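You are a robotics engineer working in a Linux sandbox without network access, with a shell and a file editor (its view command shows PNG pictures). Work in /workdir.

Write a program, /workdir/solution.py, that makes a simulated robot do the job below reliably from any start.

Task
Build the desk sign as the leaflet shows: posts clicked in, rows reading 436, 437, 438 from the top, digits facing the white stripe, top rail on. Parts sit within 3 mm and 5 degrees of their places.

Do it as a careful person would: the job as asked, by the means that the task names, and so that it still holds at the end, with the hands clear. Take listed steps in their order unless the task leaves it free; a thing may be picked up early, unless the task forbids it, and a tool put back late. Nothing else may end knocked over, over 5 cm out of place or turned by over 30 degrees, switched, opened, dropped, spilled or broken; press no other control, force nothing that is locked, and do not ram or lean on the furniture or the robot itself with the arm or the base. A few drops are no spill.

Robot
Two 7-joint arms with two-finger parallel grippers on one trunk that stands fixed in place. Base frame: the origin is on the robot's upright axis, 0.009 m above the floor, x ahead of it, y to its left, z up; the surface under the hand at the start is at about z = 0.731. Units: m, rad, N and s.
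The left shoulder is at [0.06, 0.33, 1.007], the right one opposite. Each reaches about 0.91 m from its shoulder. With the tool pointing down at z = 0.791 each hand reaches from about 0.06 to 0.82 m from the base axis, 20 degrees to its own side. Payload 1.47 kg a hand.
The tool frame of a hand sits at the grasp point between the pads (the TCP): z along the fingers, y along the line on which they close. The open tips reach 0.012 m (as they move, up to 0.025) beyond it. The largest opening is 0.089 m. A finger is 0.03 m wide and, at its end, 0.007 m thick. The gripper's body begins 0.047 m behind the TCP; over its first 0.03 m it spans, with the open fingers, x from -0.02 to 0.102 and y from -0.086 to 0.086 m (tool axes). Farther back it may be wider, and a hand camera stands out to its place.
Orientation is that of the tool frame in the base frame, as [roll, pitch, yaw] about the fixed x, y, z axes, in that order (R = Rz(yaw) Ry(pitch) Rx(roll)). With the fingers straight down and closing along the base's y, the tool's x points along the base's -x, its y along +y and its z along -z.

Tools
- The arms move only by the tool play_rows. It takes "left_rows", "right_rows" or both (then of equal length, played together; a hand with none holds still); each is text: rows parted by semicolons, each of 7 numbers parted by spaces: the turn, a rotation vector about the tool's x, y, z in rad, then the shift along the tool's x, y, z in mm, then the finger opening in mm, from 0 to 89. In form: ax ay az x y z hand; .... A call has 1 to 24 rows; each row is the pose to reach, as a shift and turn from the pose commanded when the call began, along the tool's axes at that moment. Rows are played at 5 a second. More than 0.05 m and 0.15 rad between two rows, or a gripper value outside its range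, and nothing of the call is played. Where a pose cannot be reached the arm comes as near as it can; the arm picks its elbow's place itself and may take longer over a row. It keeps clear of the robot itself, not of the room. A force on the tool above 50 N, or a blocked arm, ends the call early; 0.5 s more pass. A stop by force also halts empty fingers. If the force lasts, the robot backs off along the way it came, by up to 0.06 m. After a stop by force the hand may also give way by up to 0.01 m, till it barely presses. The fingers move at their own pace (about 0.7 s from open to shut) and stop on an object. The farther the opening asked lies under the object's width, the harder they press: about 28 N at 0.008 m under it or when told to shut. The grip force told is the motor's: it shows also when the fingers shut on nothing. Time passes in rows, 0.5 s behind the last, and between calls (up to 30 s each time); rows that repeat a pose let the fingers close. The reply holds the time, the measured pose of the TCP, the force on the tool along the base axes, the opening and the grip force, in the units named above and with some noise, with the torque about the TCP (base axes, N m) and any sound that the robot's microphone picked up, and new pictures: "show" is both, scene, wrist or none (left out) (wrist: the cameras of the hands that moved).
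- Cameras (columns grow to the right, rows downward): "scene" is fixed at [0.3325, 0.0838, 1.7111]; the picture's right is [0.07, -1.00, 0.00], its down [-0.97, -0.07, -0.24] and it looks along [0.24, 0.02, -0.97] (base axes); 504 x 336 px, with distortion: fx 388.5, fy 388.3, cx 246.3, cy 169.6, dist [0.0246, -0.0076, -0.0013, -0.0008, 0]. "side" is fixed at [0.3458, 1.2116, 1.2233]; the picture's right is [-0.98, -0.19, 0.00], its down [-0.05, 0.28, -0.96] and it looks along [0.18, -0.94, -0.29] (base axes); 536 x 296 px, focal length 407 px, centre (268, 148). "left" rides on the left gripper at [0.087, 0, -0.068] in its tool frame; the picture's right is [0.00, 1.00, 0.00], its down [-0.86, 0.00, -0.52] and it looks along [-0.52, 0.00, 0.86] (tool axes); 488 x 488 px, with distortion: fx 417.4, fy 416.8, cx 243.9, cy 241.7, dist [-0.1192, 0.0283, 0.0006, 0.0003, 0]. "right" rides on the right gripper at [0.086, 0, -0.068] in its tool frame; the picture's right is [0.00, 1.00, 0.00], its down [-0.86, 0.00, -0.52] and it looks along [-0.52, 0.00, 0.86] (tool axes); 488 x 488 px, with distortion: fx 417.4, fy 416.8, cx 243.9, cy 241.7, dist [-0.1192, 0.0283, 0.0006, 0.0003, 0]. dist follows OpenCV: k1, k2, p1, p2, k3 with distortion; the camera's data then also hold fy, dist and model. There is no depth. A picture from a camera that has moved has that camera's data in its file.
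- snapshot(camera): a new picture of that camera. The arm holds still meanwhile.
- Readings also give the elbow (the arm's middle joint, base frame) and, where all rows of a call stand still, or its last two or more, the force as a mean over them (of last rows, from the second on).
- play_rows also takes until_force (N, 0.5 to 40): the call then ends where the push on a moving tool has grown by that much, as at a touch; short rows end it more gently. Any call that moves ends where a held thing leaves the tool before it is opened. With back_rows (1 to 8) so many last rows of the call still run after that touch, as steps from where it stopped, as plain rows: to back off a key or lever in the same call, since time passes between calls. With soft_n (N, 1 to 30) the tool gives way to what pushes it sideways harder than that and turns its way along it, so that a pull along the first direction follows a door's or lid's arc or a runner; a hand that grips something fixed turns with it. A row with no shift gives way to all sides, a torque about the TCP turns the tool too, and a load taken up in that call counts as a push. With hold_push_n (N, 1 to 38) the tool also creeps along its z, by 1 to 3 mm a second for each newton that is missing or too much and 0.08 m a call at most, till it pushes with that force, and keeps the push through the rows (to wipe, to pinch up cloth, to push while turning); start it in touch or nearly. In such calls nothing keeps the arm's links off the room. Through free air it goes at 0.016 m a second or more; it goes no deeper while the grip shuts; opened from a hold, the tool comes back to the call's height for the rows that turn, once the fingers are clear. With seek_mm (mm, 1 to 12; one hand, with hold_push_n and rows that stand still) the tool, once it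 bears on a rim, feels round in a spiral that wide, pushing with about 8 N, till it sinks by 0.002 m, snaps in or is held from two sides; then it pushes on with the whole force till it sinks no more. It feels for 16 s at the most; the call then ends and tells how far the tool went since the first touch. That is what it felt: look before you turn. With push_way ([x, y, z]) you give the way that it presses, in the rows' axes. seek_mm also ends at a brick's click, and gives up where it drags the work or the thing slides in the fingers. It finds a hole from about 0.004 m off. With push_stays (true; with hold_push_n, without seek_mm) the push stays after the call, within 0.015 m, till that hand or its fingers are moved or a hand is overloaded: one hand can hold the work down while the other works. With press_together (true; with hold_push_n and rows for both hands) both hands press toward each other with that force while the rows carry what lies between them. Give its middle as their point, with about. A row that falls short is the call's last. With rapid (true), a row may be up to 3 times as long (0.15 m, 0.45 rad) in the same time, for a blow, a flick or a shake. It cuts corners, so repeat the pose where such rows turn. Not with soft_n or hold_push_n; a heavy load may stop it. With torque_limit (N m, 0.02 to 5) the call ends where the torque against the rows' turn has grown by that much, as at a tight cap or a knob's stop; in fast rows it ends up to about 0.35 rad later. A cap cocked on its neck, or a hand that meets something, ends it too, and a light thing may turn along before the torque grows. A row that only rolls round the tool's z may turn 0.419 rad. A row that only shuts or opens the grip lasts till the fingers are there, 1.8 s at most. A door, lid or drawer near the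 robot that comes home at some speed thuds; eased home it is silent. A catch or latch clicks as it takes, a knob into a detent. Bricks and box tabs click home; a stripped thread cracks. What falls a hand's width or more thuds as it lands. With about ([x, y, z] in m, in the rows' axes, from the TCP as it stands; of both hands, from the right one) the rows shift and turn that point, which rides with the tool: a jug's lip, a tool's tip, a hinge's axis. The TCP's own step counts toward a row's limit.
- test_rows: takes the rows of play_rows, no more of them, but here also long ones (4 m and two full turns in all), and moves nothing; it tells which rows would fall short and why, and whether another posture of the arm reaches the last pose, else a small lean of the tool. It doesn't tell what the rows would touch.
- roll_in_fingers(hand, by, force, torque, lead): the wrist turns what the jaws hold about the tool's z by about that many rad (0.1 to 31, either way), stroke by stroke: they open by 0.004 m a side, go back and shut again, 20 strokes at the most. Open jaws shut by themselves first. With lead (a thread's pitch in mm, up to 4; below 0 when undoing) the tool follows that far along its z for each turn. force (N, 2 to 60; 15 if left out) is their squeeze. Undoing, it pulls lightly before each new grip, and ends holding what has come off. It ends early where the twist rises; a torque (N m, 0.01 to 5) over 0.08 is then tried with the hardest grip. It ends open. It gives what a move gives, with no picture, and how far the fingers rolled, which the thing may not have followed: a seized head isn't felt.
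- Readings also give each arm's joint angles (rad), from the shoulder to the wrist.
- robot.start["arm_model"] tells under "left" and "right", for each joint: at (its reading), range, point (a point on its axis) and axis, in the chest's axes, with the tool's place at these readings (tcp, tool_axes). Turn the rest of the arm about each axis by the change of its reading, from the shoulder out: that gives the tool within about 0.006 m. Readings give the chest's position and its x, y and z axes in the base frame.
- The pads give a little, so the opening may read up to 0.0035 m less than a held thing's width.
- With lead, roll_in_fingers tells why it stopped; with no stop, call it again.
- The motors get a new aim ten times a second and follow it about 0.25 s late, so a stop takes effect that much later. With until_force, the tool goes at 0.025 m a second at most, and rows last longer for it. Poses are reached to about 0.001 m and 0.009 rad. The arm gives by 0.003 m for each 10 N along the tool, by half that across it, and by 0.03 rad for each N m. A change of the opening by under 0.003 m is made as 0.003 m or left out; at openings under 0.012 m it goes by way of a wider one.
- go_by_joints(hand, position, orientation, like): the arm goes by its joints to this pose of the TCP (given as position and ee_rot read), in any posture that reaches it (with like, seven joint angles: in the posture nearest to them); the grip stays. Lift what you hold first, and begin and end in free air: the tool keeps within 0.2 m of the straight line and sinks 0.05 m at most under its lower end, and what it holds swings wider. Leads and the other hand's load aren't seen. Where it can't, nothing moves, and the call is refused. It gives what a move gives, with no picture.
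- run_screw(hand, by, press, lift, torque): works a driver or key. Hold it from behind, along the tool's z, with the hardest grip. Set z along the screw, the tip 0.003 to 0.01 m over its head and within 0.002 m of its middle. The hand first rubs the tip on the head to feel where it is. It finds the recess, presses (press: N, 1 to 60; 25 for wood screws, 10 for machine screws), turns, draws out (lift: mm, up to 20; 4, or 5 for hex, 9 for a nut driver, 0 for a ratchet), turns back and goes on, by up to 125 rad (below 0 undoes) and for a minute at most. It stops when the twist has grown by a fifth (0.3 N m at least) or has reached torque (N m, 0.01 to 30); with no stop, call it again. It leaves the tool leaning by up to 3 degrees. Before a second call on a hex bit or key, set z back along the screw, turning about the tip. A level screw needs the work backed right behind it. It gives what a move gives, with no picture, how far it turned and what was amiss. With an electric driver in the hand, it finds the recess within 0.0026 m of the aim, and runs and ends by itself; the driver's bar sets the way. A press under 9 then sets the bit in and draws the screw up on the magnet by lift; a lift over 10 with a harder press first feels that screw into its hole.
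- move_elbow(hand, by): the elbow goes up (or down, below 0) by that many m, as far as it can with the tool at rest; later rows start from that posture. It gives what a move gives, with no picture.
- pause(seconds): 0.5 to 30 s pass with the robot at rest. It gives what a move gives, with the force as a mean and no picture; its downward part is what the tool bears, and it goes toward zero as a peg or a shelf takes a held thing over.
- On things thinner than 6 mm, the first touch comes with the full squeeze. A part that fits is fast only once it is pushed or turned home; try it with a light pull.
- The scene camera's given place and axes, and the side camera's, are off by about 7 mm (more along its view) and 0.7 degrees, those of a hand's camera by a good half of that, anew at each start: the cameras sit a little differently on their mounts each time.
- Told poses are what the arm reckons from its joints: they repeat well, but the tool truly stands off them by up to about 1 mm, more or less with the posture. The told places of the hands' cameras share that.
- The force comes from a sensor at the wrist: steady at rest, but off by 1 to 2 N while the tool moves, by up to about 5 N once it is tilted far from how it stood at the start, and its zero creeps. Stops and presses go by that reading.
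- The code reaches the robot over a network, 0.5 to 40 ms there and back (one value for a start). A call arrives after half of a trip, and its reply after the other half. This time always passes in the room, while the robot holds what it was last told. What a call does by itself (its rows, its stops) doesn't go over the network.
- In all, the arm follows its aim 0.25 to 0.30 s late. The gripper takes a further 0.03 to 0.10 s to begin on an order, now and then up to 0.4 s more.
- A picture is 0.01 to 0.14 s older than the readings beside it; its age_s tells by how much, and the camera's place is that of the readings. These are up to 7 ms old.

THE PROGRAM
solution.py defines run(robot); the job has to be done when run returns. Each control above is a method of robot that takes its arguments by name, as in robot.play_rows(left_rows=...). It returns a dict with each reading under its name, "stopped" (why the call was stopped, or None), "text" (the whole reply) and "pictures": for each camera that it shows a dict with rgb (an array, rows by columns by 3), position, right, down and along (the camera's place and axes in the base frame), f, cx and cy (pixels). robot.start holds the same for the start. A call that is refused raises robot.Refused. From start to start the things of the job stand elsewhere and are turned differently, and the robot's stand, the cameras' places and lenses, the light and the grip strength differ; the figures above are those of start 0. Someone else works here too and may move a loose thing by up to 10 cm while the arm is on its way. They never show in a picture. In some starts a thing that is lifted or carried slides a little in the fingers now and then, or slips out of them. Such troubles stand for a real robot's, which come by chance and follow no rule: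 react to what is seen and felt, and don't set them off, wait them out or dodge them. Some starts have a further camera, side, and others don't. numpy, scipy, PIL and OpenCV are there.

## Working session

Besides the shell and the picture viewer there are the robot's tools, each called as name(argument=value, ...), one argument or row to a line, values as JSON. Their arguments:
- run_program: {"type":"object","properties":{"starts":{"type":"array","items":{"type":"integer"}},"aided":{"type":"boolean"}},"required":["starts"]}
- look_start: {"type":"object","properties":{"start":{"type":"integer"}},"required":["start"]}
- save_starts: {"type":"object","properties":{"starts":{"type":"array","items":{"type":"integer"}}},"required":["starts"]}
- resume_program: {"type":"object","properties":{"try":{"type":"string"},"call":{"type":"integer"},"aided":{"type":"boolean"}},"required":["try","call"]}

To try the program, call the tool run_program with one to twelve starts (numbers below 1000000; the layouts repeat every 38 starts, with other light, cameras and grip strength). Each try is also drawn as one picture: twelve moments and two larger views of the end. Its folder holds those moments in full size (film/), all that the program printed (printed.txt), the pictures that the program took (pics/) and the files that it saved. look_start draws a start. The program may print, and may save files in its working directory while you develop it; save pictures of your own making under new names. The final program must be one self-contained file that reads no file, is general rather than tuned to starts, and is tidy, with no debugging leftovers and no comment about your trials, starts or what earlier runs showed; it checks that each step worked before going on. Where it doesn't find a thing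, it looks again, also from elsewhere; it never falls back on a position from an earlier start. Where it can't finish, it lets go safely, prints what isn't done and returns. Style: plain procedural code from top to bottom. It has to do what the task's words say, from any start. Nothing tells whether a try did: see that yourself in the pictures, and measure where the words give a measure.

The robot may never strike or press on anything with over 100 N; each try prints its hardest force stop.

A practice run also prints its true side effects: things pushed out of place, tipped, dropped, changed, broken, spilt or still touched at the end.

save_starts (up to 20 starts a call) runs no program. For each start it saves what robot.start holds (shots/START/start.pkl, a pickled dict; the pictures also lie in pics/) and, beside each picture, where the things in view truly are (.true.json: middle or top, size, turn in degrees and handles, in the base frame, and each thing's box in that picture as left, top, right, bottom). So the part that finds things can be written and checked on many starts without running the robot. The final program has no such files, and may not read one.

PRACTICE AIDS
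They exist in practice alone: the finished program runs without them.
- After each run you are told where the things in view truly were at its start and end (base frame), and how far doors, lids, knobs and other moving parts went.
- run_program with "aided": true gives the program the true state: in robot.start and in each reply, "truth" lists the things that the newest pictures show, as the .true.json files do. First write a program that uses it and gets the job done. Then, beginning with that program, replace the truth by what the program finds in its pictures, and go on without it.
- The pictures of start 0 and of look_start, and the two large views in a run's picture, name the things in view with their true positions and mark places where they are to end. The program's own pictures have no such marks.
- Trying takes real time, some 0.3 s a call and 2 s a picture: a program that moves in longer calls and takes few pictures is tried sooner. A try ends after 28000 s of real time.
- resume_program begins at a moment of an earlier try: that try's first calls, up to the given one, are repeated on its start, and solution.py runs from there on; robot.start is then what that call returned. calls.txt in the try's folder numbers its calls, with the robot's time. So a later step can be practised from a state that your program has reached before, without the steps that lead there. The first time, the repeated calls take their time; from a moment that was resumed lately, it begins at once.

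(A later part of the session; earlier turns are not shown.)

```bash
cd /workdir && cat src/l_main.py src/j_look.py
```

```text
def make_plan(rail):
    """The leaflet's steps: a part, its place on the board, and a name."""
    plan = [(parts_of("post")[k], (0, SOCKETS[k], 0), "post %d" % (k + 1)) for k in (1, 0, 2, 3)]
    unused = parts_of("tile")
    for row, digits in enumerate(ROWS):
        for column, digit in enumerate(digits):
            spot = (0, SOCKETS[column] - 25, (row + 0.5) * TILE[2])
            fitting = [tile for tile in unused if tile.digit == digit]
            tile = min(fitting, key=lambda tile: length(tile.pose[:3, 3] - board_point(*spot))) if fitting else add_part("tile", digit=digit)
            unused = [other for other in unused if other is not tile]
            plan.append((tile, spot, "the %s of %s" % (digit, digits)))
    return plan + [(rail, (0, 0, POST_SHOULDER + RAIL[2] / 2), "the top rail")]


def rail_shut_in(plan):
    """Whether the sign, once it stands, would keep the hands from the rail."""
    rail, poses = plan[-1][0], [part.pose for part, _, _ in plan]
    for part, spot, _ in plan[:-1]:
        part.pose = on_foot(*spot)
    rail.place = plan[-1][1]
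    options = ways_to_pick(rail, now.grips["rail"])
    for (part, _, _), pose in zip(plan, poses):
        part.pose = pose
    return not options or options[0][0] > HAND_OVER


def begin(robot):
    now.robot, now.readings, now.clicked = robot, robot.start, False
    now.foot, now.board, now.table, now.parts, now.held, now.album = None, None, 0.731, [], None, []
    now.random, now.counter = np.random.default_rng(0), itertools.count()
    now.gap, now.mount = {hand: OPEN for hand in HANDS}, {hand: np.eye(4) for hand in HANDS}
    now.white, now.mat_light = {}, {}
    now.camera = {hand: np.linalg.inv(tool(hand)) @ camera_pose(robot.start["pictures"][hand]) for hand in HANDS}
    for hand in HANDS:
        go_home(hand)


def persist(name, action, *arguments):
    """Has a few goes at something that may not work out at once."""
    for _ in range(3):
        try:
            return action(*arguments)
        except Trouble as trouble:
            print("%s: %s" % (name, trouble))
    raise Trouble("%s did not work out" % name)


def put_down(part):
    """Lays the held part on the mat, where that is freest."""
    spots = apply(now.board, np.array(list(itertools.product((-130, -100, -70), range(-90, 91, 30), [MAT]))) * MM * now.scale)
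    points = apply(part.pose, part.shape.hull[:, 0])
    poses = frame(spots - np.append(points[:, :2].mean(0), points[:, 2].min()) + 0.02 * Z) @ tool(part.hand)
    gaps = clearance(placed(poses, carried_boxes(part.hand)), scene_boxes(part))
    travel(part.hand, poses[np.argmax(gaps + 0.05 * postures(part.hand, poses)[1].clip(-1, 0.2))])
    slide_to(part.hand, raised(tool(part.hand), -0.025), -Z, 3)
    now.held = None
    let_go(part.hand, part.width)


def withdraw():
    """Lets go of what is still held and takes both hands clear of the work."""
    steps = [("putting a part down", put_down, now.held)] * (now.held is not None)
    for step in steps + [("taking the %s hand clear" % hand, park, hand) for hand in HANDS]:
        try:
            persist(*step)
        except Trouble as trouble:
            print("%s." % trouble)


def run(robot):
    begin(robot)
    plan = []
    try:
        views = persist("finding the work", survey)
        rail = add_part("rail")
        plan = make_plan(rail)
        persist("finding the rail", find, rail, views)
        remember(views)
        if rail_shut_in(plan):
            install(rail, (-100, 0, MAT + RAIL[2] / 2), "the rail, out of the way")
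        for step in plan:
            install(*step)
        print("The sign is built.")
    except Trouble as trouble:
        print("Giving up: %s." % trouble)
        print("Not done: %s." % (", ".join(name for part, _, name in plan if not part.seated) or "the whole sign"))
    withdraw()
# ---------------------------------------------------------------- keeping track of the board and the parts

def add_part(kind, pose=None, digit=None):
    part = SimpleNamespace(number=next(now.counter), kind=kind, shape=now.shapes[kind], pose=pose, digit=digit, place=None,
                           seated=False, known=pose is not None, last=None, troubles=0)
    now.parts.append(part)
    return part


def parts_of(kind):
    return [part for part in now.parts if part.kind == kind]


def stock_board(pose, scale):
    """Sets the board up with a post in each holder and a tile in each slot, till the pictures tell otherwise."""
    now.foot, now.board, now.scale, now.table, now.parts = pose, pose, scale, pose[2, 3] + TABLE * MM * scale, []
    build_shapes()
    for x, y in HOLDERS:
        add_part("post", on_board(x, y, HOLDER_TOP))
    for x, y in SLOTS:
        add_part("tile", on_board(x, y, MAT + TILE[2] / 2))


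def shift_work(foot, board):
    """Gives the foot and the board new poses; the parts on each go along."""
    with_foot, with_board = foot @ np.linalg.inv(now.foot), board @ np.linalg.inv(now.board)
    now.foot, now.board = foot, board
    for part in now.parts:
        if part.pose is not None and part is not now.held and part.kind != "leaflet":
            part.pose = (with_foot if part.seated else with_board) @ part.pose


def board_point(x, y, z):
    return on_board(x, y, z)[:3, 3]


def sight_foot(scales):
    """Views of the free hands, from high up, in which the foot was spotted. The scene camera tells where to look first."""
    for hand in HANDS:
        park(hand)
    match, pose, _ = spot_foot(photo("scene"), scales)
    targets = [pose[:3, 3]] * bool(match > 0.5) + [np.array([0.6, y, now.table]) for y in (0.05, 0.25, -0.15)]
    views = []
    for target, hand in itertools.product(targets, free_hands()):
        view = vantage(hand, target, 20 * SIDE[hand], 25, 0.46)
        park(hand)
        view.spot = spot_foot(view, scales)
        views += [view] * bool(view.spot[0] > 0.6)
        if {view.name for view in views} == set(free_hands()):
            return views
    raise Trouble("the foot of the sign is not to be seen")


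def calibrate(views, start):
    result = fit(views, start=start, calibrate=True)
    if result.board.share < 0.5:
        raise Trouble("the board does not fit the pictures")
    now.mount = result.mounts
    stock_board(result.board.pose, result.scale)
    for hand in HANDS:
        note_colours(hand, views)


def read_racks(views):
    """Reads the digits of the tiles in the racks; a slot that shows none is taken for empty."""
    for tile in parts_of("tile"):
        digit, match, _ = max((read_face(tile, tile.pose, view) for view in views), key=lambda reading: reading[1])
        tile.digit = digit if match > 0.7 else None
    now.parts = [part for part in now.parts if part.kind != "tile" or part.digit]


def survey():
    """Measures the board, the kit's scale and the cameras' mounts, reads the tiles and finds the leaflet."""
    far = sight_foot(SCALES)
    stock_board(*guess_foot(far))
    calibrate(far, 4)
    find_leaflet(add_part("leaflet"), far)
    near, racks = [], []
    for hand in HANDS:
        side = SIDE[hand]
        for point, bearing, slope, distance in (((-10, 60 * side, 0), 120, 15, 0.27), ((-20, 0, 0), -60, 30, 0.24), ((-20, 30 * side, 0), 35, 50, 0.25)):
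            near.append(vantage(hand, board_point(*point), bearing * side, slope, distance))
            near[-1].spot = spot_foot(near[-1], SCALES)
        racks.append(vantage(hand, board_point(-85, 200 * side, 0), 0, 52, 0.25))
        racks.append(vantage(hand, board_point(-90, 130 * side, MAT), 60 * side, 25, 0.4))
        park(hand)
    with_foot = far + [view for view in near if view.spot[0] > 0.6]
    for view in with_foot:
        view.pose = view.told @ now.mount[view.name]
    stock_board(*guess_foot(with_foot))
    calibrate(with_foot, 4)
    for view in racks:
        view.pose = view.told @ now.mount[view.name]
    calibrate(with_foot + racks, 3)
    read_racks(racks)
    find_leaflet(add_part("leaflet"), far + racks[1::2])
    build_grips()
    return far + racks[1::2]


def adopt(result):
    """Takes the poses of the foot and the board from a fit, as far as it found their outlines."""
    shift_work(*(fitted.pose if fitted.share > 0.55 and fitted.seen > 60 else pose
                 for fitted, pose in ((result.foot, now.foot), (result.board, now.board))))


def track(views):
    """Follows small shifts of the foot and the board, and looks for the foot anew if these views don't show it."""
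    result = max((fit(views, start=start) for start in (6, 2)), key=lambda result: result.foot.merit + result.board.merit)
    adopt(result)
    if result.foot.share < 0.35 and result.foot.seen > 150:
        refind_foot()


def refind_foot():
    """Finds the foot from high up; it may have been moved, alone or with the board. A pose that does not fit is not kept."""
    views, before, results = sight_foot([now.scale]), (now.foot, now.board), []
    spots = [raised(view.spot[1], now.foot[2, 3] - view.spot[1][2, 3]) for view in views]
    moved = [(spot, board) for spot in spots for board in (now.board, spot @ np.linalg.inv(now.foot) @ now.board)]
    for foot, board in [before] + moved:
        shift_work(foot, board)
        for view in views:
            view.pose = view.told @ now.mount[view.name]
        results.append(fit(views, start=6))
    shift_work(*before)
    adopt(max(results, key=lambda result: result.foot.share + result.board.share))
    raise Trouble("the foot had to be looked for")


def look(target, bearing, slope, distance, must_see=None):
    """A view of the target by the nearer free hand, or else by the other; the bearing counts toward that hand's side."""
    hands = sorted(free_hands(), key=lambda hand: -SIDE[hand] * target[1])
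    for hand in hands:
        try:
            if OTHER[hand] in hands:
                park(OTHER[hand])
            return vantage(hand, target, bearing * SIDE[hand], slope, distance, must_see)
        except Trouble:
            if hand == hands[-1]:
                raise


def look_round(target, bearings, slope, distance, must_see=None):
    """Views of a target from several sides, in which the foot and the board are checked at once."""
    views = []
    for bearing in bearings:
        try:
            views.append(look(target, bearing, slope, distance, must_see))
        except Trouble as trouble:
            print("looking round: %s" % trouble)
    if len(views) < 2:
        raise Trouble("the cameras can't get at it")
    track(views)
    return views


def front_views(part):
    return look_round(on_foot(0, part.place[1], 60)[:3, 3], (40, -10), 55, 0.25)


def confirm(part, pose):
    """Looks closely at a likely pose and keeps what is found there, if it is the part."""
    middle = apply(pose, part.shape.middle)
    views = look_round(middle, (-30, 30, 90), 35, 0.2 if part.kind == "tile" else 0.24, apply(pose, part.shape.core))
    check_racks(views)
    merit, share, pose = search(part, views, middle, [pose])[0]
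    if share < 0.6 or merit < 10:
        return False
    part.pose, part.known = pose, False
    if part.kind == "tile" and orient(part, views) not in (None, part.digit):
        add_part("tile", part.pose)
        part.pose = None
    return part.pose is not None


def seen_in_place(part, views):
    """Whether the views show the part in its sockets, grooves or pegs; if so, its pose is set."""
    part.pose = None
    track(views)
    if part.kind == "tile":
        poses = raised(place(part), np.arange(0, entry(part) - 0.01, 0.002))
        readings = [(*read_face(part, pose, view), pose) for pose in poses for view in views]
        digit, match, _, pose = max(readings, key=lambda reading: reading[1])
        found = digit == part.digit and match > 0.7
    else:
        sizes = (0.4, 0.4, 2), (2, 2, 1)
        seeds = about_own_axes(*sizes)(raised(place(part), entry(part) / 4)[None], now.random.normal(size=(600, 6)))
        pose = climb(part.shape, seeds, [clues(view, part) for view in views], about_own_axes(*sizes), 30, 1)[0][0]
        fitted = fit(views, part, pose, spread((1, 1, 4), 3), 2).part
        pose, offset = fitted.pose, difference(fitted.pose, place(part))
        found = fitted.share > 0.5 and length(offset[:2]) < 0.002 and offset[2] < entry(part)
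    part.pose = pose if found else None
    return found


def spotted(part, views):
    """Whether one of the two likeliest places in these views turns out to hold the part."""
    likely = [pose for merit, _, pose in search(part, views, None, [] if part.last is None else [part.last]) if merit > 0]
    elsewhere = [pose for pose in likely if length((pose - likely[0])[:3, 3]) > 0.03]
    return any(confirm(part, pose) for pose in likely[:1] + elsewhere[:1])


def find(part, views=()):
    """Looks for a part: in the views at hand, in its place and below where it was last, then farther and farther off."""
    now.parts = [other for other in now.parts if other.kind != "tile" or other.digit]
    if views and spotted(part, views):
        return
    targets = [board_point(x, y, MAT) for x in (-130, 50) for y in (110, -110, 320, -320)]
    if part.last is not None:
        below = np.append(apply(part.last, part.shape.middle)[:2], targets[0][2])
        if length((below - place(part)[:3, 3])[:2]) < 0.03 and seen_in_place(part, front_views(part)):
            return
        targets = [below] + sorted(targets, key=lambda target: length(target - below))
    for target in targets:
        behind = apply(np.linalg.inv(now.board), target)[0] > 0
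        views = look_round(target, (10, 60, 110) if behind else (-30, 30, 90), 18 if behind else 28, 0.34)
        check_racks(views)
        if spotted(part, views):
            return
    part.troubles += 4
    raise Trouble("it is not to be seen")


def squared(pose, pad):
    """The nearest pose in which a part lies flat between the pads, and midway."""
    local = np.linalg.inv(pad) @ pose
    k = np.abs(local[1, :3]).argmax()
    local = frame(rotation=spin(np.cross(local[:3, k] * np.sign(local[1, k]), Y))) @ local
    return pad @ frame(-local[1, 3] * Y) @ local


def fit_in_hand(part, pose, pad, views):
    """Fits a held part from a pose; it may shift along the pads and turn on them, and little else."""
    pose, axes, give = squared(pose, pad), pad[:3, :3].T, 0.1 if part.width < 0.01 else 0.5
    to_pad = np.block([[axes, axes @ np.cross(np.eye(3), pad[:3, 3] - pose[:3, 3]).T], [np.zeros((3, 3)), axes]])
    return fit(views, part, pose, to_pad.T @ spread((2, 0.5, 2), (give, 2, give)) @ to_pad, 2)


def measure(part, views):
    """Finds how the held part sits in the fingers, where it may have slid, and how the foot stands to it."""
    track(views)
    pad, expected = pads(part.hand, part.width), part.pose
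    slide = lambda poses, twists: pad @ nudged(np.eye(4), twists * [0.0025, 0.0004, 0.0025, 0.006, 0.04, 0.006]) @ np.linalg.inv(pad) @ poses
    twists = now.random.normal(size=(12000, 6)) * [6 if part.kind == "rail" else 3, 0, 5, 0, 4, 0] * now.random.random((12000, 1)) ** 0.3
    evidence, results = [clues(view, part) for view in views], [fit_in_hand(part, expected, pad, views)]
    for variant in expected @ part.shape.alike[:None if part.kind == "post" and not part.known else 1]:
        likely = distinct(part.shape, climb(part.shape, slide(variant, twists), evidence, slide, 60, 1)[0], 3)
        results += [fit_in_hand(part, pose, pad, views) for pose in likely]
    best = max(results, key=lambda result: result.part.merit).part.pose
    lengthwise = frame(np.outer((-5, -2.5, 2.5, 5), MM * (Y if part.kind == "rail" else Z)))
    results += [fit_in_hand(part, pose, pad, views) for pose in best @ lengthwise]
    result = max(results, key=lambda result: result.part.merit + (result is results[0]))
    adopt(result)
    if result.part.share < 0.4:
        raise Trouble("it can't be made out in the fingers")
    part.pose = result.part.pose
    if part.kind == "tile" and not part.known:
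        orient(part, views)
    part.in_hand = np.linalg.inv(tool(part.hand)) @ part.pose
```

```bash
cd /workdir && cat src/d_cam.py src/e_fit.py src/g_find.py src/h_read.py
```

```text
# ---------------------------------------------------------------- cameras

def camera_pose(picture):
    axes = np.transpose([picture["right"], picture["down"], picture["along"]])
    return frame(picture["position"], Rotation.from_matrix(axes).as_matrix())


def photo(name):
    """A new picture with its camera's data and the arms as they stood."""
    picture = now.robot.snapshot(camera=name)["pictures"][name]
    image = cv2.GaussianBlur(picture["rgb"].astype(np.float32), (0, 0), 0.6)
    return SimpleNamespace(name=name, image=image, told=camera_pose(picture),
                           pose=camera_pose(picture) @ now.mount.get(name, np.eye(4)),
                           focal=np.array([picture["f"], picture.get("fy", picture["f"])]),
                           centre=np.array([picture["cx"], picture["cy"]]), lens=picture.get("dist", np.zeros(5)),
                           arms=joined([arm_boxes(hand) for hand in HANDS]))


def project(view, points):
    """Pixels of base-frame points; what lies far outside the view lands outside the picture."""
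    local = (points - view.pose[:3, 3]) @ view.pose[:3, :3]
    x, y = np.moveaxis((local[..., :2] / np.maximum(local[..., 2:], 1e-3)).clip(-1.1, 1.1), -1, 0)
    k1, k2, p1, p2, k3 = view.lens
    r2 = x * x + y * y
    gain = 1 + r2 * (k1 + r2 * (k2 + r2 * k3))
    bent = np.stack([x * gain + 2 * p1 * x * y + p2 * (r2 + 2 * x * x), y * gain + p1 * (r2 + 2 * y * y) + 2 * p2 * x * y], -1)
    return bent * view.focal + view.centre


def inside(view, pixels, border=3):
    return ((pixels > border) & (pixels < np.array(view.image.shape[1::-1]) - 1 - border)).all(-1)


def sample(image, pixels):
    """Image values at a two-dimensional array of pixels."""
    return cv2.remap(image, pixels.astype(np.float32), None, cv2.INTER_LINEAR, borderMode=cv2.BORDER_REPLICATE)


def vantage(hand, target, bearing, slope, distance, must_see=None, dip=0.0):
    """Takes a hand's camera as near as may be to a view of the target and returns the picture.

    The bearing is that of the camera from the target (0: on the robot's side, 90: left of it),
    the slope is its angle from straight above. Room is left for the other arm to go down by dip.
    """
    options = np.array(list(itertools.product((0, -15, 15, -30, 30, -50, 50), (0, -10, 10, -20), (1, 1.25, 1.6), range(-180, 180, 20))))
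    axes = turn(Z, -bearing - options[:, 0]) @ turn(Y, 180 - slope - options[:, 1]) @ turn(Z, 90 + options[:, 3])
    cameras = frame(target) @ axes @ frame(np.outer(-distance * options[:, 2], Z))
    poses = cameras @ np.linalg.inv(now.camera[hand])
    tilt = np.degrees(np.arccos(-poses[:, 2, 2]))
    keep = tilt < 58
    poses, cameras, options, tilt = poses[keep], cameras[keep], options[keep], tilt[keep]
    angles, room = postures(hand, poses)
    cost = (np.abs(options[:, 0]) / 20 + np.abs(options[:, 1]) / 10 + 4 * (options[:, 2] - 1) + tilt / 60
            + 0.25 * np.abs(angles - joints(hand)).max(1) + 2 * np.maximum(0, 0.6 - room) + np.maximum(0, 0.4 - angles[:, 5]))
    scene, other = scene_boxes(), arm_boxes(OTHER[hand])
    taken = joined([scene, other, placed(frame(-dip * Z), other)])
    free = (clearance(placed(poses, hand_boxes(OPEN)), joined([taken, surroundings()])) > 0.03) & (room > 0.3)
    free &= clearance(link_boxes(hand, angles), taken) > 0.025
    ranked = np.nonzero(free)[0][np.argsort(cost[free])][:150]
    if must_see is not None:
        blocked = [hidden(cameras[k, :3, 3], must_see, joined([scene, other]), -0.002).mean() for k in ranked]
        ranked = ranked[np.argsort(cost[ranked] + 6 * np.array(blocked))]
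    now.gap[hand] = OPEN
    for k in ranked[:6]:
        if route(hand, poses[k], angles[k]) is not None:
            travel(hand, poses[k], angles[k])
            return photo(hand)
    raise Trouble("no place for the %s camera" % hand)


# ---------------------------------------------------------------- fitting outlines to pictures

def outline(view, edges, pose):
    """Base-frame points, pixels, outward picture normals and tints of a shape's edge samples."""
    points, vectors = apply(pose, edges[:, 0]), edges[:, 1:5] @ pose[:3, :3].T
    pixels = project(view, points)
    tangent = project(view, points + MM * vectors[:, 0]) - pixels
    normals = unit(tangent)[:, ::-1] * [1, -1]
    normals *= np.where(((project(view, points + MM * vectors[:, 3]) - pixels) * normals).sum(1) < 0, -1, 1)[:, None]
    facing = np.einsum("nkj,nj->nk", vectors[:, 1:3], unit(view.pose[:3, 3] - points))
    crease = (facing.min(1) > 0) & (length(vectors[:, 1] - vectors[:, 2]) > 0.1)
    usable = (facing.max(1) > 0.1) & inside(view, pixels) & (length(tangent) > 0.2)
    return points, pixels, normals, edges[:, 5] * ~crease[:, None], usable


def find_edges(view, pixels, normals, tints, sigma):
    """Offset along each normal of the likeliest picture edge, and how strong that edge is (0 to 1)."""
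    reach = int(2.5 * np.max(sigma)) + 3
    steps = np.arange(-reach, reach + 1)
    across = pixels[:, None] + steps[:, None] * normals[:, None]
    profile = np.mean([sample(view.image, across + k * normals[:, None, ::-1] * [1, -1]) for k in (-1.5, 0, 1.5)], 0)
    inner, outer = profile[:, :-2], profile[:, 2:]
    slope = length(inner - outer)
    before, peak, after = slope[:, :-2], slope[:, 1:-1], slope[:, 2:]
    offsets = steps[2:-2] + (0.5 * (before - after) / np.minimum(before - 2 * peak + after, -1e-6)).clip(-0.5, 0.5)
    contrast = peak / (length(inner + outer)[:, 1:-1] / 2 + 30)
    step = np.log((profile[:, :-4] + 10) / (profile[:, 4:] + 10))
    right_way = (step * tints[:, None]).sum(-1) > -0.01
    strength = contrast ** 2 / (contrast ** 2 + 0.04 ** 2) * (peak >= before) * (peak > after) * right_way
    index = np.arange(len(pixels)), (strength * np.exp(-0.5 * (offsets / np.reshape(sigma, (-1, 1))) ** 2)).argmax(1)
    return offsets[index], strength[index]


def spread(shift, angle):
    """Information matrix of a twist that is known to within these mm and degrees."""
    return np.diag(np.r_[np.broadcast_to(shift, 3) * MM, np.radians(np.broadcast_to(angle, 3))] ** -2.0)


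def fit(views, part=None, pose=None, information=spread(1, 1), start=4.0, calibrate=False):
    """Moves the foot, the board, one loose part and the cameras till the outlines lie on the pictures' edges.

    The part starts from the pose, which is trusted as far as the information says. With calibrate, the foot and
    the board move as one, and their height, the kit's scale and the cameras' mounts are found too. Nothing is
    stored: for each of the three the result tells its pose and how many of its edge samples were seen and found.
    """
    foot, board, loose, growth, first_mount, first_view = 0, 0 if calibrate else 1, 2, 3, 4, 6       # rows of the state
    origins = np.array([now.foot, now.board, now.foot if part is None else pose])
    bodies = [(now.shapes["foot"], now.foot, foot), (now.shapes["board"], now.board, board)]
    bodies += [(other.shape, other.pose, foot) for other in now.parts if other.seated and other is not part]
    bodies += [] if part is None else [(part.shape, pose, loose)]
    level = spread(20, (0.05, 0.05, 5)) if calibrate else spread((1.5, 1.5, 0.05), (0.02, 0.02, 0.6))
    mount = spread(3.5, 0.4) if calibrate else spread(0.01, 0.001)
    priors = [level, level, information, np.eye(6) / (0.05 if calibrate else 1e-5) ** 2, mount, mount] + [spread(0.5, 0.1)] * len(views)
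    mean, state = np.zeros((2, len(priors), 6))
    mean[first_mount:first_view] = [-difference(now.mount[hand], np.eye(4)) * calibrate for hand in HANDS]
    state[first_view:] = [difference(view.pose, view.told @ now.mount[view.name]) for view in views]
    scene, visible = scene_boxes(part, table=False), {}
    schedule = [*np.geomspace(start, 0.8, 3 + int(3 * np.log(start / 0.8))), 0.8, 0.8]
    for round_, blur in enumerate(schedule):
        mounts = {hand: nudged(now.mount[hand], state[first_mount + k]) for k, hand in enumerate(HANDS)}
        poses = nudged(origins, state[:growth])
        solids = scene if part is None else joined([scene, placed(poses[loose], part.shape.boxes)])
        normal = block_diag(*priors)
        right = normal @ (mean - state).ravel()
        found, seen = np.zeros((2, len(origins)))
        for v, view in enumerate(views):
            view.pose = nudged(view.told @ mounts[view.name], state[first_view + v])
            eye, axes = view.pose[:3, 3], view.pose[:3, :3]
            for b, (shape, own, row) in enumerate(bodies):
                moved = poses[row] @ np.linalg.inv(origins[row]) @ own @ np.diag([*np.full(3, 1 + state[growth, 0]), 1])
                points, pixels, normals, tints, usable = outline(view, shape.edges, moved)
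                if round_ in (0, len(schedule) - 3):
                    unmoved = points if row == loose else apply(own, shape.edges[:, 0])
                    visible[v, b] = ~(hidden(eye, unmoved, solids, -0.0003) | hidden(eye, unmoved, view.arms, 0.001))
                keep = usable & visible[v, b]
                if not keep.any():
                    continue
                points, pixels, normals = points[keep], pixels[keep], normals[keep]
                nearness = np.maximum(1, 0.2 / length(points - eye))
                sigma, levers = blur * nearness, points - poses[row, :3, 3]
                offsets, strength = find_edges(view, pixels, normals, tints[keep], sigma)
                gradient = np.stack([((project(view, points + 1e-4 * axis) - pixels) * normals).sum(1) / 1e-4 for axis in np.eye(3)], 1)
                slopes = np.zeros((len(points), *state.shape))
                slopes[:, row] = np.c_[gradient, np.cross(levers, gradient)]
                slopes[:, growth, 0] = (gradient * levers).sum(1)
                slopes[:, first_view + v] = -np.c_[gradient, np.cross(points - eye, gradient)]
                slopes[:, first_mount + HANDS.index(view.name)] = (slopes[:, first_view + v].reshape(-1, 2, 3) @ axes).reshape(-1, 6)
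                slopes = slopes.reshape(len(points), -1)
                weights = strength / (1 + (offsets / sigma) ** 2) ** 2 / sigma ** 2
                normal += slopes.T @ (slopes * weights[:, None])
                right += slopes.T @ (weights * offsets)
                if b < 2 or row == loose:                # the seated parts only help to place the foot
                    found[row] += (strength * (np.abs(offsets) < 1.3 * nearness)).sum()
                    seen[row] += len(points)
        state += np.linalg.solve(normal, right).reshape(state.shape)
    fitted = [SimpleNamespace(pose=pose, seen=count, share=hits / max(count, 20), merit=(hits - 0.35 * count) / len(views))
              for pose, hits, count in zip(nudged(origins, state[:growth]), found, seen)]
    return SimpleNamespace(foot=fitted[foot], board=fitted[board], part=fitted[loose], scale=now.scale * (1 + state[growth, 0]), mounts=mounts)


# ---------------------------------------------------------------- finding the work

SCALES = np.arange(0.86, 1.17, 0.04)                    # sizes of the kit that are tried


def foot_picture(pitch, scale):
    """The brightness pattern of the foot's top: dark, with the white stripe and the four sockets."""
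    x, y = np.mgrid[36:-36:-pitch / 4, 108:-108:-pitch / 4] / scale - pitch / 8
    picture = np.where((np.abs(x) < 29) & (np.abs(y) < 95), 0, 0.15)
    picture[(np.abs(x + 22.3) < 3.2) & (np.abs(y) < 88)] = 1
    picture[(np.abs(x) < 6) & (np.abs(np.abs(np.abs(y) - 50) - 25) < 5)] = -0.6
    return cv2.resize(picture.astype(np.float32), None, fx=0.25, fy=0.25, interpolation=cv2.INTER_AREA)


def spot_foot(view, scales):
    """The best match of the foot in one picture: how good it is (up to 1), its pose and its scale, at a guessed height."""
    pitch, best = 2.0, (-1, None, None)
    grid = np.mgrid[330:-330:-pitch, 450:-450:-pitch].transpose(1, 2, 0) * MM
    tone = np.log(view.image.mean(2) + 25)
    detail = lambda image: cv2.GaussianBlur(image, (0, 0), 0.8) - cv2.GaussianBlur(image, (0, 0), 5)
    templates = {scale: detail(foot_picture(pitch, scale)) for scale in scales}
    for yaw in np.arange(-36, 37, 1.5):
        plane = frame([0.62, 0.05, now.table + 0.03]) @ turn(Z, yaw)
        pixels = project(view, apply(plane, np.dstack([grid, 0 * grid[..., 0]])))
        from_above = (detail(sample(tone, pixels)) * inside(view, pixels)).astype(np.float32)
        energy = cv2.boxFilter(from_above ** 2, -1, templates[scales[0]].shape[::-1], anchor=(0, 0), normalize=False)
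        for scale, template in templates.items():
            match = cv2.matchTemplate(from_above, template, cv2.TM_CCORR)
            match /= np.sqrt((template ** 2).sum() * (energy[:match.shape[0], :match.shape[1]] + 3))
            _, value, _, (column, row) = cv2.minMaxLoc(match)
            if value > best[0]:
                best = value, plane @ frame([*(grid[row, column] + (pitch / 2 - np.array([36, 108])) * MM), 0]), scale
    return best


def guess_foot(views):
    """The foot's pose and scale from where the sight lines to it meet; each view's camera is shifted to agree."""
    eyes = np.array([view.pose[:3, 3] for view in views])
    spots = np.array([view.spot[1] for view in views])
    rays = unit(spots[:, :3, 3] - eyes)
    across = np.eye(3) - rays[:, :, None] * rays[:, None]
    weights = length(spots[:, :3, 3] - eyes)[:, None, None] ** -2
    level = 0.3 * np.outer(Z, Z)
    centre = np.linalg.solve((weights * across).sum(0) + level, (weights * across @ eyes[..., None]).sum(0)[:, 0] + level @ spots[0, :3, 3])
    for view, shift in zip(views, (across @ (centre - eyes)[..., None])[..., 0]):
        view.pose = frame(shift) @ view.pose
    scales = [view.spot[2] for view in views] * (eyes[:, 2] - centre[2]) / (eyes[:, 2] - spots[:, 2, 3])
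    return frame(centre, Rotation.from_matrix(spots[:, :3, :3]).mean().as_matrix()), np.median(scales)


def note_colours(name, views):
    """The stripe gives a camera's white, the mat its measure of brightness."""
    stripe = [(-22.3, y, 0) for y in range(-80, 81, 4)]
    mat = list(itertools.product(range(-150, -40, 10), range(-100, 101, 10), [MAT]))
    tones = [[], []]
    for view in views:
        for found, points in zip(tones, (stripe, mat)):
            pixels = project(view, apply(now.foot, np.array(points) * MM * now.scale))
            found.extend(np.log(sample(view.image, pixels[None])[0] + 10)[inside(view, pixels) & (view.name == name)])
    now.white[name], now.mat_light[name] = np.percentile(tones[0], 70, axis=0), np.median(np.mean(tones[1], 1))


def find_leaflet(leaflet, views):
    """The leaflet leans back behind the board; its lower edge on the table gives its place."""
    leaflet.pose = None
    grid = np.array(list(itertools.product(range(50, 260, 4), range(-160, 161, 40), range(-30, 31, 2))))
    seeds = on_board(0, 0, TABLE + 1) @ frame(np.c_[grid[:, :2] * MM, np.zeros(len(grid))]) @ turn(Z, grid[:, 2]) @ turn(Y, 30)
    wobble = lambda poses, twists: nudged(poses, twists * [0.003, 0.02, 0, 0, 0, 0.015])
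    poses, values = climb(leaflet.shape, seeds, [clues(view, leaflet) for view in views], wobble, 40)
    if values[0] > 0.1:
        leaflet.pose = poses[0]


# ---------------------------------------------------------------- reading the tiles

GLYPHS = {                                              # 20 rows of 16 dots, 1.5 mm apart
    "2": "000007e01ff01ff83e7c3c3c003c0038007800f001f007c00f801f001e003ff83ffc3ffc3ff80000",
    "3": "000007e00ff81ff83e7c3c3c003c007803f803f003f8007c003c383c3c3c3e7c1ff80ff000800000",
    "4": "000000f801f801f803f803f807780f780e781c783c7838787ffe7ffe7ffe00780078007800300000",
    "5": "00001ff81ff83ff83c003c003c003ff03ff83ffc3c3c003c003c003c3c3c3ffc1ff80ff001c00000",
    "6": "000007e00ff01ff81e781c303c003de03ff03ff83e7c3c3c3c3c3c3c1c3c1f7c0ff80ff001c00000",
    "7": "00003ffc3ffc3ffc003c0078007800f000e001e003c003c003800780078007800700070006000000",
    "8": "000007e01ff81ff83c3c3c3c3c3c1c781ff80ff01ff83c3c3c3c3c3c3c3c3c3c1ff80ff003c00000",
}


def tile_face(digit):
    """The print on a tile: the digit and the line under it."""
    face = np.zeros((24, 24), np.float32)
    face[:20, 4:20] = np.unpackbits(np.frombuffer(bytes.fromhex(GLYPHS[digit]), np.uint8)).reshape(20, 16)
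    face[21:23, 3:21] = 0.7
    return cv2.GaussianBlur(face, (0, 0), 0.6).ravel()


def read_face(tile, pose, view):
    """The digit that the front of a tile at this pose shows best, how well (up to 1), and how much of it is in view."""
    z, y = np.mgrid[17.25:-18:-1.5, 17.25:-18:-1.5].reshape(2, -1)
    points = apply(pose, np.c_[np.full(len(z), -TILE[0] / 2), y, z] * MM * now.scale)
    eye = view.pose[:3, 3]
    shown = inside(view, project(view, points)) & ~hidden(eye, points, joined([scene_boxes(tile), view.arms]))
    if shown.mean() < 0.3 or unit(pose[:3, 3] - eye) @ pose[:3, 0] < 0.25:
        return None, 0.0, 0.0
    shifts = np.array(list(itertools.product([0], (-1, 0, 1), (-1, 0, 1)))) * 0.8 * MM @ pose[:3, :3].T
    tones = sample(view.image, project(view, points[shown] + shifts[:, None]))[..., :2].mean(2)
    faces = np.array([tile_face(digit)[shown] for digit in GLYPHS])
    grain = 0.15 * tones.mean() + 3
    tones, faces = tones - tones.mean(1, keepdims=True), faces - faces.mean(1, keepdims=True)
    match = (unit(faces) @ tones.T / np.sqrt((tones ** 2 + grain ** 2).sum(1))).max(1)
    return list(GLYPHS)[match.argmax()], match.max(), shown.mean()


def orient(tile, views):
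    """Turns a tile's frame so that its digit is upright on the front, or else so that a blank side is the back."""
    turns = np.concatenate([tile.shape.same, turn(X, 90) @ tile.shape.same])
    readings = [(*read_face(tile, tile.pose @ turned, view), turned) for turned in turns for view in views]
    digit, match, _, turned = max(readings, key=lambda reading: reading[1])
    if match > 0.7:
        tile.pose, tile.known = tile.pose @ turned, True
        return digit
    _, _, shown, turned = max(readings[:4 * len(views)], key=lambda reading: reading[2])
    if shown > 0.5:
        tile.pose = tile.pose @ turned @ turn(Z, 180)
    return None
```

```bash
cd /workdir && cat src/f_search.py
```

```text
# ---------------------------------------------------------------- searching pictures for a shape

def sight_lines(view):
    """Base-frame directions of the picture's blocks of two by two pixels."""
    height, width = view.image.shape[:2]
    pixels = np.mgrid[:height:2, :width:2][::-1].transpose(1, 2, 0) + 0.5
    matrix = np.array([[view.focal[0], 0, view.centre[0]], [0, view.focal[1], view.centre[1]], [0, 0, 1]])
    flat = cv2.undistortPoints(pixels.reshape(-1, 1, 2), matrix, np.array(view.lens, float))[:, 0]
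    return (unit(np.c_[flat, np.ones(len(flat))]) @ view.pose[:3, :3].T).reshape(*pixels.shape[:2], 3)


def render(view, boxes):
    """For every pixel, the distance to the nearest of the boxes and the number of the face that is met."""
    rays, eye = sight_lines(view), view.pose[:3, 3]
    depth, face = np.full(rays.shape[:2], 9.0), np.zeros(rays.shape[:2])
    for k, (pose, half) in enumerate(zip(*boxes)):
        towards = pose[:3, 3] - eye
        cone = np.sqrt(max(0, 1 - (length(half) / length(towards)) ** 2)) or -1
        near = np.nonzero(rays @ unit(towards) > cone)
        local, origin = rays[near] @ pose[:3, :3] + 1e-12, -towards @ pose[:3, :3]
        low, high = (-half - origin) / local, (half - origin) / local
        entries = np.minimum(low, high)
        enter = entries.max(1)
        hit = (enter > 0) & (enter < np.maximum(low, high).min(1)) & (enter < depth[near])
        near = near[0][hit], near[1][hit]
        depth[near], face[near] = enter[hit], 3 * k + 1 + entries.argmax(1)[hit]
    return [cv2.resize(a, view.image.shape[1::-1], interpolation=cv2.INTER_NEAREST).astype(np.float32) for a in (depth, face)]


def edge_field(image):
    """Thin picture edges as vectors: the length is the strength, the angle twice that of the normal."""
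    smooth = cv2.GaussianBlur(image, (0, 0), 0.7)
    dx, dy = (cv2.Sobel(smooth, cv2.CV_32F, *order) / 4 for order in ((1, 0), (0, 1)))
    field = np.dstack([(dx * dx - dy * dy).sum(2), 2 * (dx * dy).sum(2)])
    slope, angle = np.sqrt(length(field)), np.arctan2(field[..., 1], field[..., 0]) / 2
    pixels = np.mgrid[:slope.shape[0], :slope.shape[1]][::-1].transpose(1, 2, 0)
    step = np.dstack([np.cos(angle), np.sin(angle)])
    ridge = (slope >= sample(slope, pixels + step)) & (slope > sample(slope, pixels - step))
    contrast = slope / (length(smooth) + 30)
    return (unit(field) * (ridge * contrast ** 2 / (contrast ** 2 + 0.04 ** 2))[..., None]).astype(np.float32)


def likeness(view, kind):
    """From -1 to 1, how well each pixel's colour suits a tile (navy) or the rest (neutral and lighter than the mat)."""
    tone = np.log(cv2.GaussianBlur(view.image, (0, 0), 1.0) + 10)
    light = tone.mean(2) - now.mat_light[view.name]
    tone -= now.white[view.name]
    tone -= tone.mean(2, keepdims=True)
    if kind == "tile":
        navy = ((tone @ NAVY - 0.22) / 0.08).clip(-1, 1).astype(np.float32)
        return np.maximum(navy, cv2.morphologyEx(navy, cv2.MORPH_CLOSE, np.ones((9, 9))) / 2)
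    lighter = np.maximum((light - 0.06) / 0.1, np.minimum(-0.3, (light + 0.3) / 0.3))
    return np.minimum((0.13 - length(tone)) / 0.06, lighter).clip(-1, 1) * {"leaflet": 1, "rail": 0.4, "post": 0.1}[kind]


def remember(views):
    """Keeps pictures of the work as it was found, to tell later what is new in a view."""
    now.album = [(view, render(view, joined([scene_boxes(), view.arms]))[0]) for view in views]


def covered(view, groups):
    """The pixels on or next to any of these groups of boxes."""
    return cv2.dilate(render(view, joined(groups))[1], np.ones((5, 5))) > 0


def novelty(view, field, part):
    """For each pixel, from near 0 where its edge belongs to a known thing or was there before, to 1 where it is new."""
    depth, face = render(view, joined([scene_boxes(part), view.arms]))
    square = np.ones((5, 5))
    old = 0.7 * (cv2.dilate(face, square) != cv2.erode(face, square))
    points = view.pose[:3, 3] + cv2.resize(sight_lines(view), depth.shape[::-1]) * cv2.blur(depth, (3, 3))[..., None]
    for earlier, earlier_depth in now.album:
        pixels = project(earlier, points)
        shown = inside(earlier, pixels) & (np.abs(sample(earlier_depth, pixels) - length(points - earlier.pose[:3, 3])) < 0.005)
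        before = cv2.GaussianBlur(edge_field(sample(earlier.image, pixels)), (0, 0), 1.5)
        old = np.maximum(old, 8 * (before * unit(field)).sum(2) * cv2.erode(shown.astype(np.uint8), square))
    return (1 - old.clip(0, 0.85)) * np.where(over_work(points), 1, 0.3)


def over_work(points):
    return (np.abs(apply(np.linalg.inv(now.board), points)[..., :2]) < [0.27, 0.48]).all(-1)


def clues(view, part, anywhere=False):
    """What a search for a part goes by: edges at three blurs, colour, and the depth of known things.

    For a part that may lie anywhere, only new edges count in full. The colour of a grey part counts only then.
    """
    depth = render(view, joined([scene_boxes(part, table=False), view.arms]))[0]
    field, colour = edge_field(view.image), likeness(view, part.kind) * (anywhere or part.kind in ("tile", "leaflet"))
    if anywhere:
        known = [placed(other.pose, other.shape.boxes) for other in now.parts if other is not part and other.pose is not None]
        on_known = covered(view, known + [view.arms])
        field *= (novelty(view, field, part) * np.where(on_known, 0.45, 1) * ~covered(view, [view.arms]))[..., None]
        colour[on_known] = colour[on_known].clip(-1, 0)
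    layers = [np.dstack([cv2.GaussianBlur(field, (0, 0), blur) * 2.5 * blur, cv2.GaussianBlur(colour, (0, 0), blur / 2), depth])
              .astype(np.float32) for blur in (5, 2.5, 1.2)]
    return SimpleNamespace(view=view, layers=layers)


def score(shape, poses, evidence, level, count=60):
    """How well a shape at each of the poses suits the pictures; about 1 at best."""
    if len(poses) > 4000:
        return np.concatenate([score(shape, chunk, evidence, level, count) for chunk in np.array_split(poses, len(poses) // 2000)])
    edges = shape.hull[np.linspace(0, len(shape.hull) - 1, min(count, len(shape.hull))).astype(int)].astype(np.float32)
    poses, (total, looks) = poses.astype(np.float32), np.zeros((2, len(poses)))
    points, ahead = apply(poses, edges[:, 0]), apply(poses, edges[:, 0] + np.float32(MM) * edges[:, 1])
    core = apply(poses, shape.core[:count // 4].astype(np.float32))
    for clue in evidence:
        view, eye = clue.view, clue.view.pose[:3, 3]
        local_eye = ((eye - poses[:, :3, 3])[:, None] @ poses[:, :3, :3])[:, 0]
        rim = np.multiply(*(local_eye @ edges[:, k].T - (edges[:, k] * edges[:, 0]).sum(1) for k in (2, 3))) < 0
        pixels, distance = project(view, points), length(points - eye)
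        dx, dy = np.moveaxis(project(view, ahead) - pixels, -1, 0)
        values, size = sample(clue.layers[level], pixels), dx * dx + dy * dy + 1e-9
        agree = ((values[..., 0] * (dy * dy - dx * dx) - 2 * values[..., 1] * dx * dy) / size).clip(-0.2, 0.9)
        weight = rim * np.sqrt(size) * distance
        shown = inside(view, pixels) & (distance < values[..., 3] + 0.004)
        weight *= shown / (weight.sum(1, keepdims=True) + 1e-9)
        total += (weight * (agree - 0.2)).sum(1)
        pixels = project(view, core)
        values = sample(clue.layers[level], pixels)
        shown = inside(view, pixels) & (length(core - eye) < values[..., 3] + 0.006)
        total += (shape.colour_weights[:count // 4] * values[..., 2] * shown).mean(1)
        looks += np.maximum(shown.mean(1), weight.sum(1))
    return total / (looks + 1)


def climb(shape, seeds, evidence, wobble, keep=150, first=0):
    """Improves the best seeds by ever smaller random changes; wobble turns six normal numbers into a twist."""
    random = np.random.default_rng(0)
    poses = seeds[np.argsort(-score(shape, seeds, evidence, first, 56))[:keep]]
    for level, size, count in ((0, 1.0, 90), (1, 0.5, 140), (2, 0.25, 200))[first:]:
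        values = score(shape, poses, evidence, level, count)
        for _ in range(8):
            twists = size * random.normal(size=(8, len(poses), 6)) * (random.random((8, len(poses), 6)) < 0.5)
            children = wobble(poses, twists)
            gains = score(shape, children.reshape(-1, 4, 4), evidence, level, count).reshape(8, -1)
            better = gains.max(0) > values
            poses[better], values[better] = children[gains.argmax(0), np.arange(len(poses))][better], gains.max(0)[better]
        order = np.argsort(-values)[:max(6, len(poses) // 3)]
        poses, values = poses[order], values[order]
    return poses, values


def about_own_axes(shift, angle, centre=(0, 0, 0)):
    """A wobble for climb, of these mm and degrees along and about the shape's own axes."""
    sizes = np.r_[np.broadcast_to(shift, 3) * MM, np.radians(np.broadcast_to(angle, 3))]
    return lambda poses, twists: poses @ nudged(frame(centre), twists * sizes) @ frame(np.negative(centre))


def along_edges(points, along, roll):
    """Poses with their y axes along the given directions, rolled about them from where their x axes are level."""
    flat = unit(np.cross(along, Z + 1e-6))
    return frame(points, np.stack([flat, along, np.cross(flat, along)], -1)) @ turn(Y, roll)


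def edge_pieces(part, evidence, near):
    """Short straight pieces in space, over the work or near a point, that lie on edges in all pictures; the best first."""
    random, pieces = np.random.default_rng(1), []
    reach = length(part.shape.hull[:, 0] - part.shape.middle).max()
    pairs = list(itertools.permutations(evidence, 2))
    for pair in pairs:
        eye, layer, count = pair[0].view.pose[:3, 3], cv2.resize(pair[0].layers[2], None, fx=0.5, fy=0.5), 200000 // len(pairs)
        interest = (length(layer[..., :2]).clip(0, 0.8) ** 3 * cv2.dilate(layer[..., 2] + 1.05, np.ones((5, 5))) ** 2).ravel().astype(float)
        rays = sight_lines(pair[0].view).reshape(-1, 3)[random.choice(interest.size, count, p=interest / interest.sum())]
        points = eye + rays * ((now.table + 0.19 * random.random(count) ** 1.7 - eye[2]) / np.minimum(rays[:, 2], -0.1))[:, None]
        points, planes = points[over_work(points) if near is None else length(points - near) < reach + 0.015], []
        for clue in pair:
            view = clue.view
            column, row = project(view, points).round().clip(0, np.subtract(view.image.shape[1::-1], 1)).astype(int).T
            angle = np.arctan2(*clue.layers[1][row, column, 1::-1].T) / 2
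            planes.append(np.cross(points - view.pose[:3, 3], np.c_[-np.sin(angle), np.cos(angle)] @ view.pose[:3, :2].T))
        level = random.random((len(points), 1)) < 0.3
        pieces.append(along_edges(points, unit(np.cross(planes[0], np.where(level, Z, planes[1]))), 0))
    piece = make_shape([centred((1, 1, 1))], [edge(-300 * reach * Y, 300 * reach * Y, (-X, X), Z, ANY, 1)], colour_weight=0.1)
    pieces = np.concatenate(pieces)
    pieces = pieces[np.argsort(-score(piece, pieces, evidence, 1, 5))[:10000]]
    return pieces[np.sort(np.unique(pieces[:, :3, 3] // 0.005, axis=0, return_index=True)[1])]


def edge_seeds(part, evidence, near, count=50000):
    """Poses of a part that put one of its edges on one of the likeliest pieces, and in which it about rests on something."""
    random, pieces, hull = np.random.default_rng(1), edge_pieces(part, evidence, near)[:1500], part.shape.hull
    roll = 90 * random.integers(4, size=count) + random.normal(size=count) * random.choice([1, 30], count)
    edges = frame(hull[:, 0], np.stack([hull[:, 2], hull[:, 1], np.cross(hull[:, 2], hull[:, 1])], -1))
    edges = np.linalg.inv(np.concatenate([edges, edges @ turn(X, 180)]))
    seeds = pieces[(len(pieces) * random.random(count) ** 2).astype(int)] @ turn(Y, roll) @ edges[random.integers(len(edges), size=count)]
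    seeds = seeds[(seeds[:, 2, :3] @ hull[::7, 0].T).min(1) + seeds[:, 2, 3] > now.table - 0.008]
    seeds = seeds[np.argsort(-score(part.shape, seeds, evidence, 1, 56))[:6000]]
    return seeds[np.argsort(np.abs(clearance(placed(seeds, part.shape.boxes), scene_boxes(part), 0.02)) > 0.008, kind="stable")[:400]]


def distinct(shape, poses, count):
    """The first poses that differ from one another by more than the shape's own symmetry."""
    kept = []
    for pose in poses:
        twists = difference(pose @ shape.same, np.array(kept)[:, None]) if kept else np.ones((1, 6))
        if (length(twists * [1, 1, 1, 0.03, 0.03, 0.03]) > 0.004).all():
            kept.append(pose)
    return np.array(kept[:count])


def tipped(shape, pose):
    """The pose turned about the shape's top and about its middle: till its most nearly upright axis is upright, and to and fro."""
    k = np.abs(pose[2, :3]).argmax()
    up = np.eye(3)[k] * np.sign(pose[2, k])
    turns = np.vstack([np.cross(up, pose[2, :3]), *(angle * np.delete(np.eye(3), k, 0) for angle in (-0.18, 0.18))])
    top = shape.middle + up * np.ptp(shape.hull[:, 0, k]) / 2
    return [*(pose @ frame(top, spin(turns)) @ frame(-top)), pose @ frame(shape.middle, spin(turns[0])) @ frame(-shape.middle)]


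def body_of(part):
    """A part's boxes; a post's without its peg and tenon."""
    return [boxes[:3] for boxes in part.shape.boxes]


def resting(part, pose):
    """The pose moved up or down till the part just rests on something, if that is near."""
    poses = raised(pose, np.arange(0.015, -0.015, -0.0005))
    touching = clearance(placed(poses, body_of(part)), scene_boxes(part), 0.001) < 0
    return poses[touching.argmax()] if touching.any() else pose


def best_fit(part, candidates, views):
    """Fits the part from each candidate pose: (merit, share of its outline that was found, pose), the best first.

    A pose loses merit where the part would hover or sink into something.
    """
    results = []
    for candidate in candidates:
        fitted = fit(views, part, candidate, spread(5, 8), 2.5).part
        gaps = [clearance(placed(fitted.pose, boxes), scene_boxes(part))[0] for boxes in (body_of(part), part.shape.boxes)]
        results.append((fitted.merit - 4000 * max(0, -gaps[0] - 0.002, gaps[1] - 0.003), fitted.share, fitted.pose))
    return sorted(results, key=lambda result: -result[0])


def check_racks(views):
    """Tiles that were knocked lean in their slots; notes that for those in view."""
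    for tile in now.parts:
        if tile.kind == "tile" and tile.pose is not None and not tile.seated and tile is not now.held:
            pivot = frame(-0.016 * now.scale * Z)
            leans = [fit(views, tile, pose, spread(1, 2), 1.5).part for pose in tile.pose @ pivot @ turn(Y, [0, -12, 12]) @ np.linalg.inv(pivot)]
            best = max(leans, key=lambda fitted: fitted.merit)
            if best.share > 0.6 and best.merit > leans[0].merit + 5:
                tile.pose = best.pose


def search(part, views, near=None, hunches=()):
    """Likely poses of a part that may lie anywhere on the work, or else near a point, as best_fit gives them."""
    evidence, shape = [clues(view, part, True) for view in views], part.shape
    wobble = about_own_axes(*shape.wobble, shape.middle)
    poses = climb(shape, edge_seeds(part, evidence, near), evidence, wobble, 400, 1)[0]
    results = best_fit(part, [*hunches, *distinct(shape, poses, 8)], views)
    for round_ in range(6):
        _, share, best = results[0]
        if round_ >= 2 and (share > 0.8 or near is None):
            break
        variants = tipped(shape, best)
        shifts = frame(now.random.normal(size=(2, len(shape.alike), 3)) * 0.002)
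        variants += [resting(part, pose) for pose in np.concatenate(shifts @ variants[-1] @ shape.alike)]
        variants += [climb(shape, np.array([pose] * 6), evidence, wobble, first=2)[0][0] for pose in best @ shape.alike[1:]]
        results = sorted(results + best_fit(part, variants, views), key=lambda result: -result[0])
    return results
```

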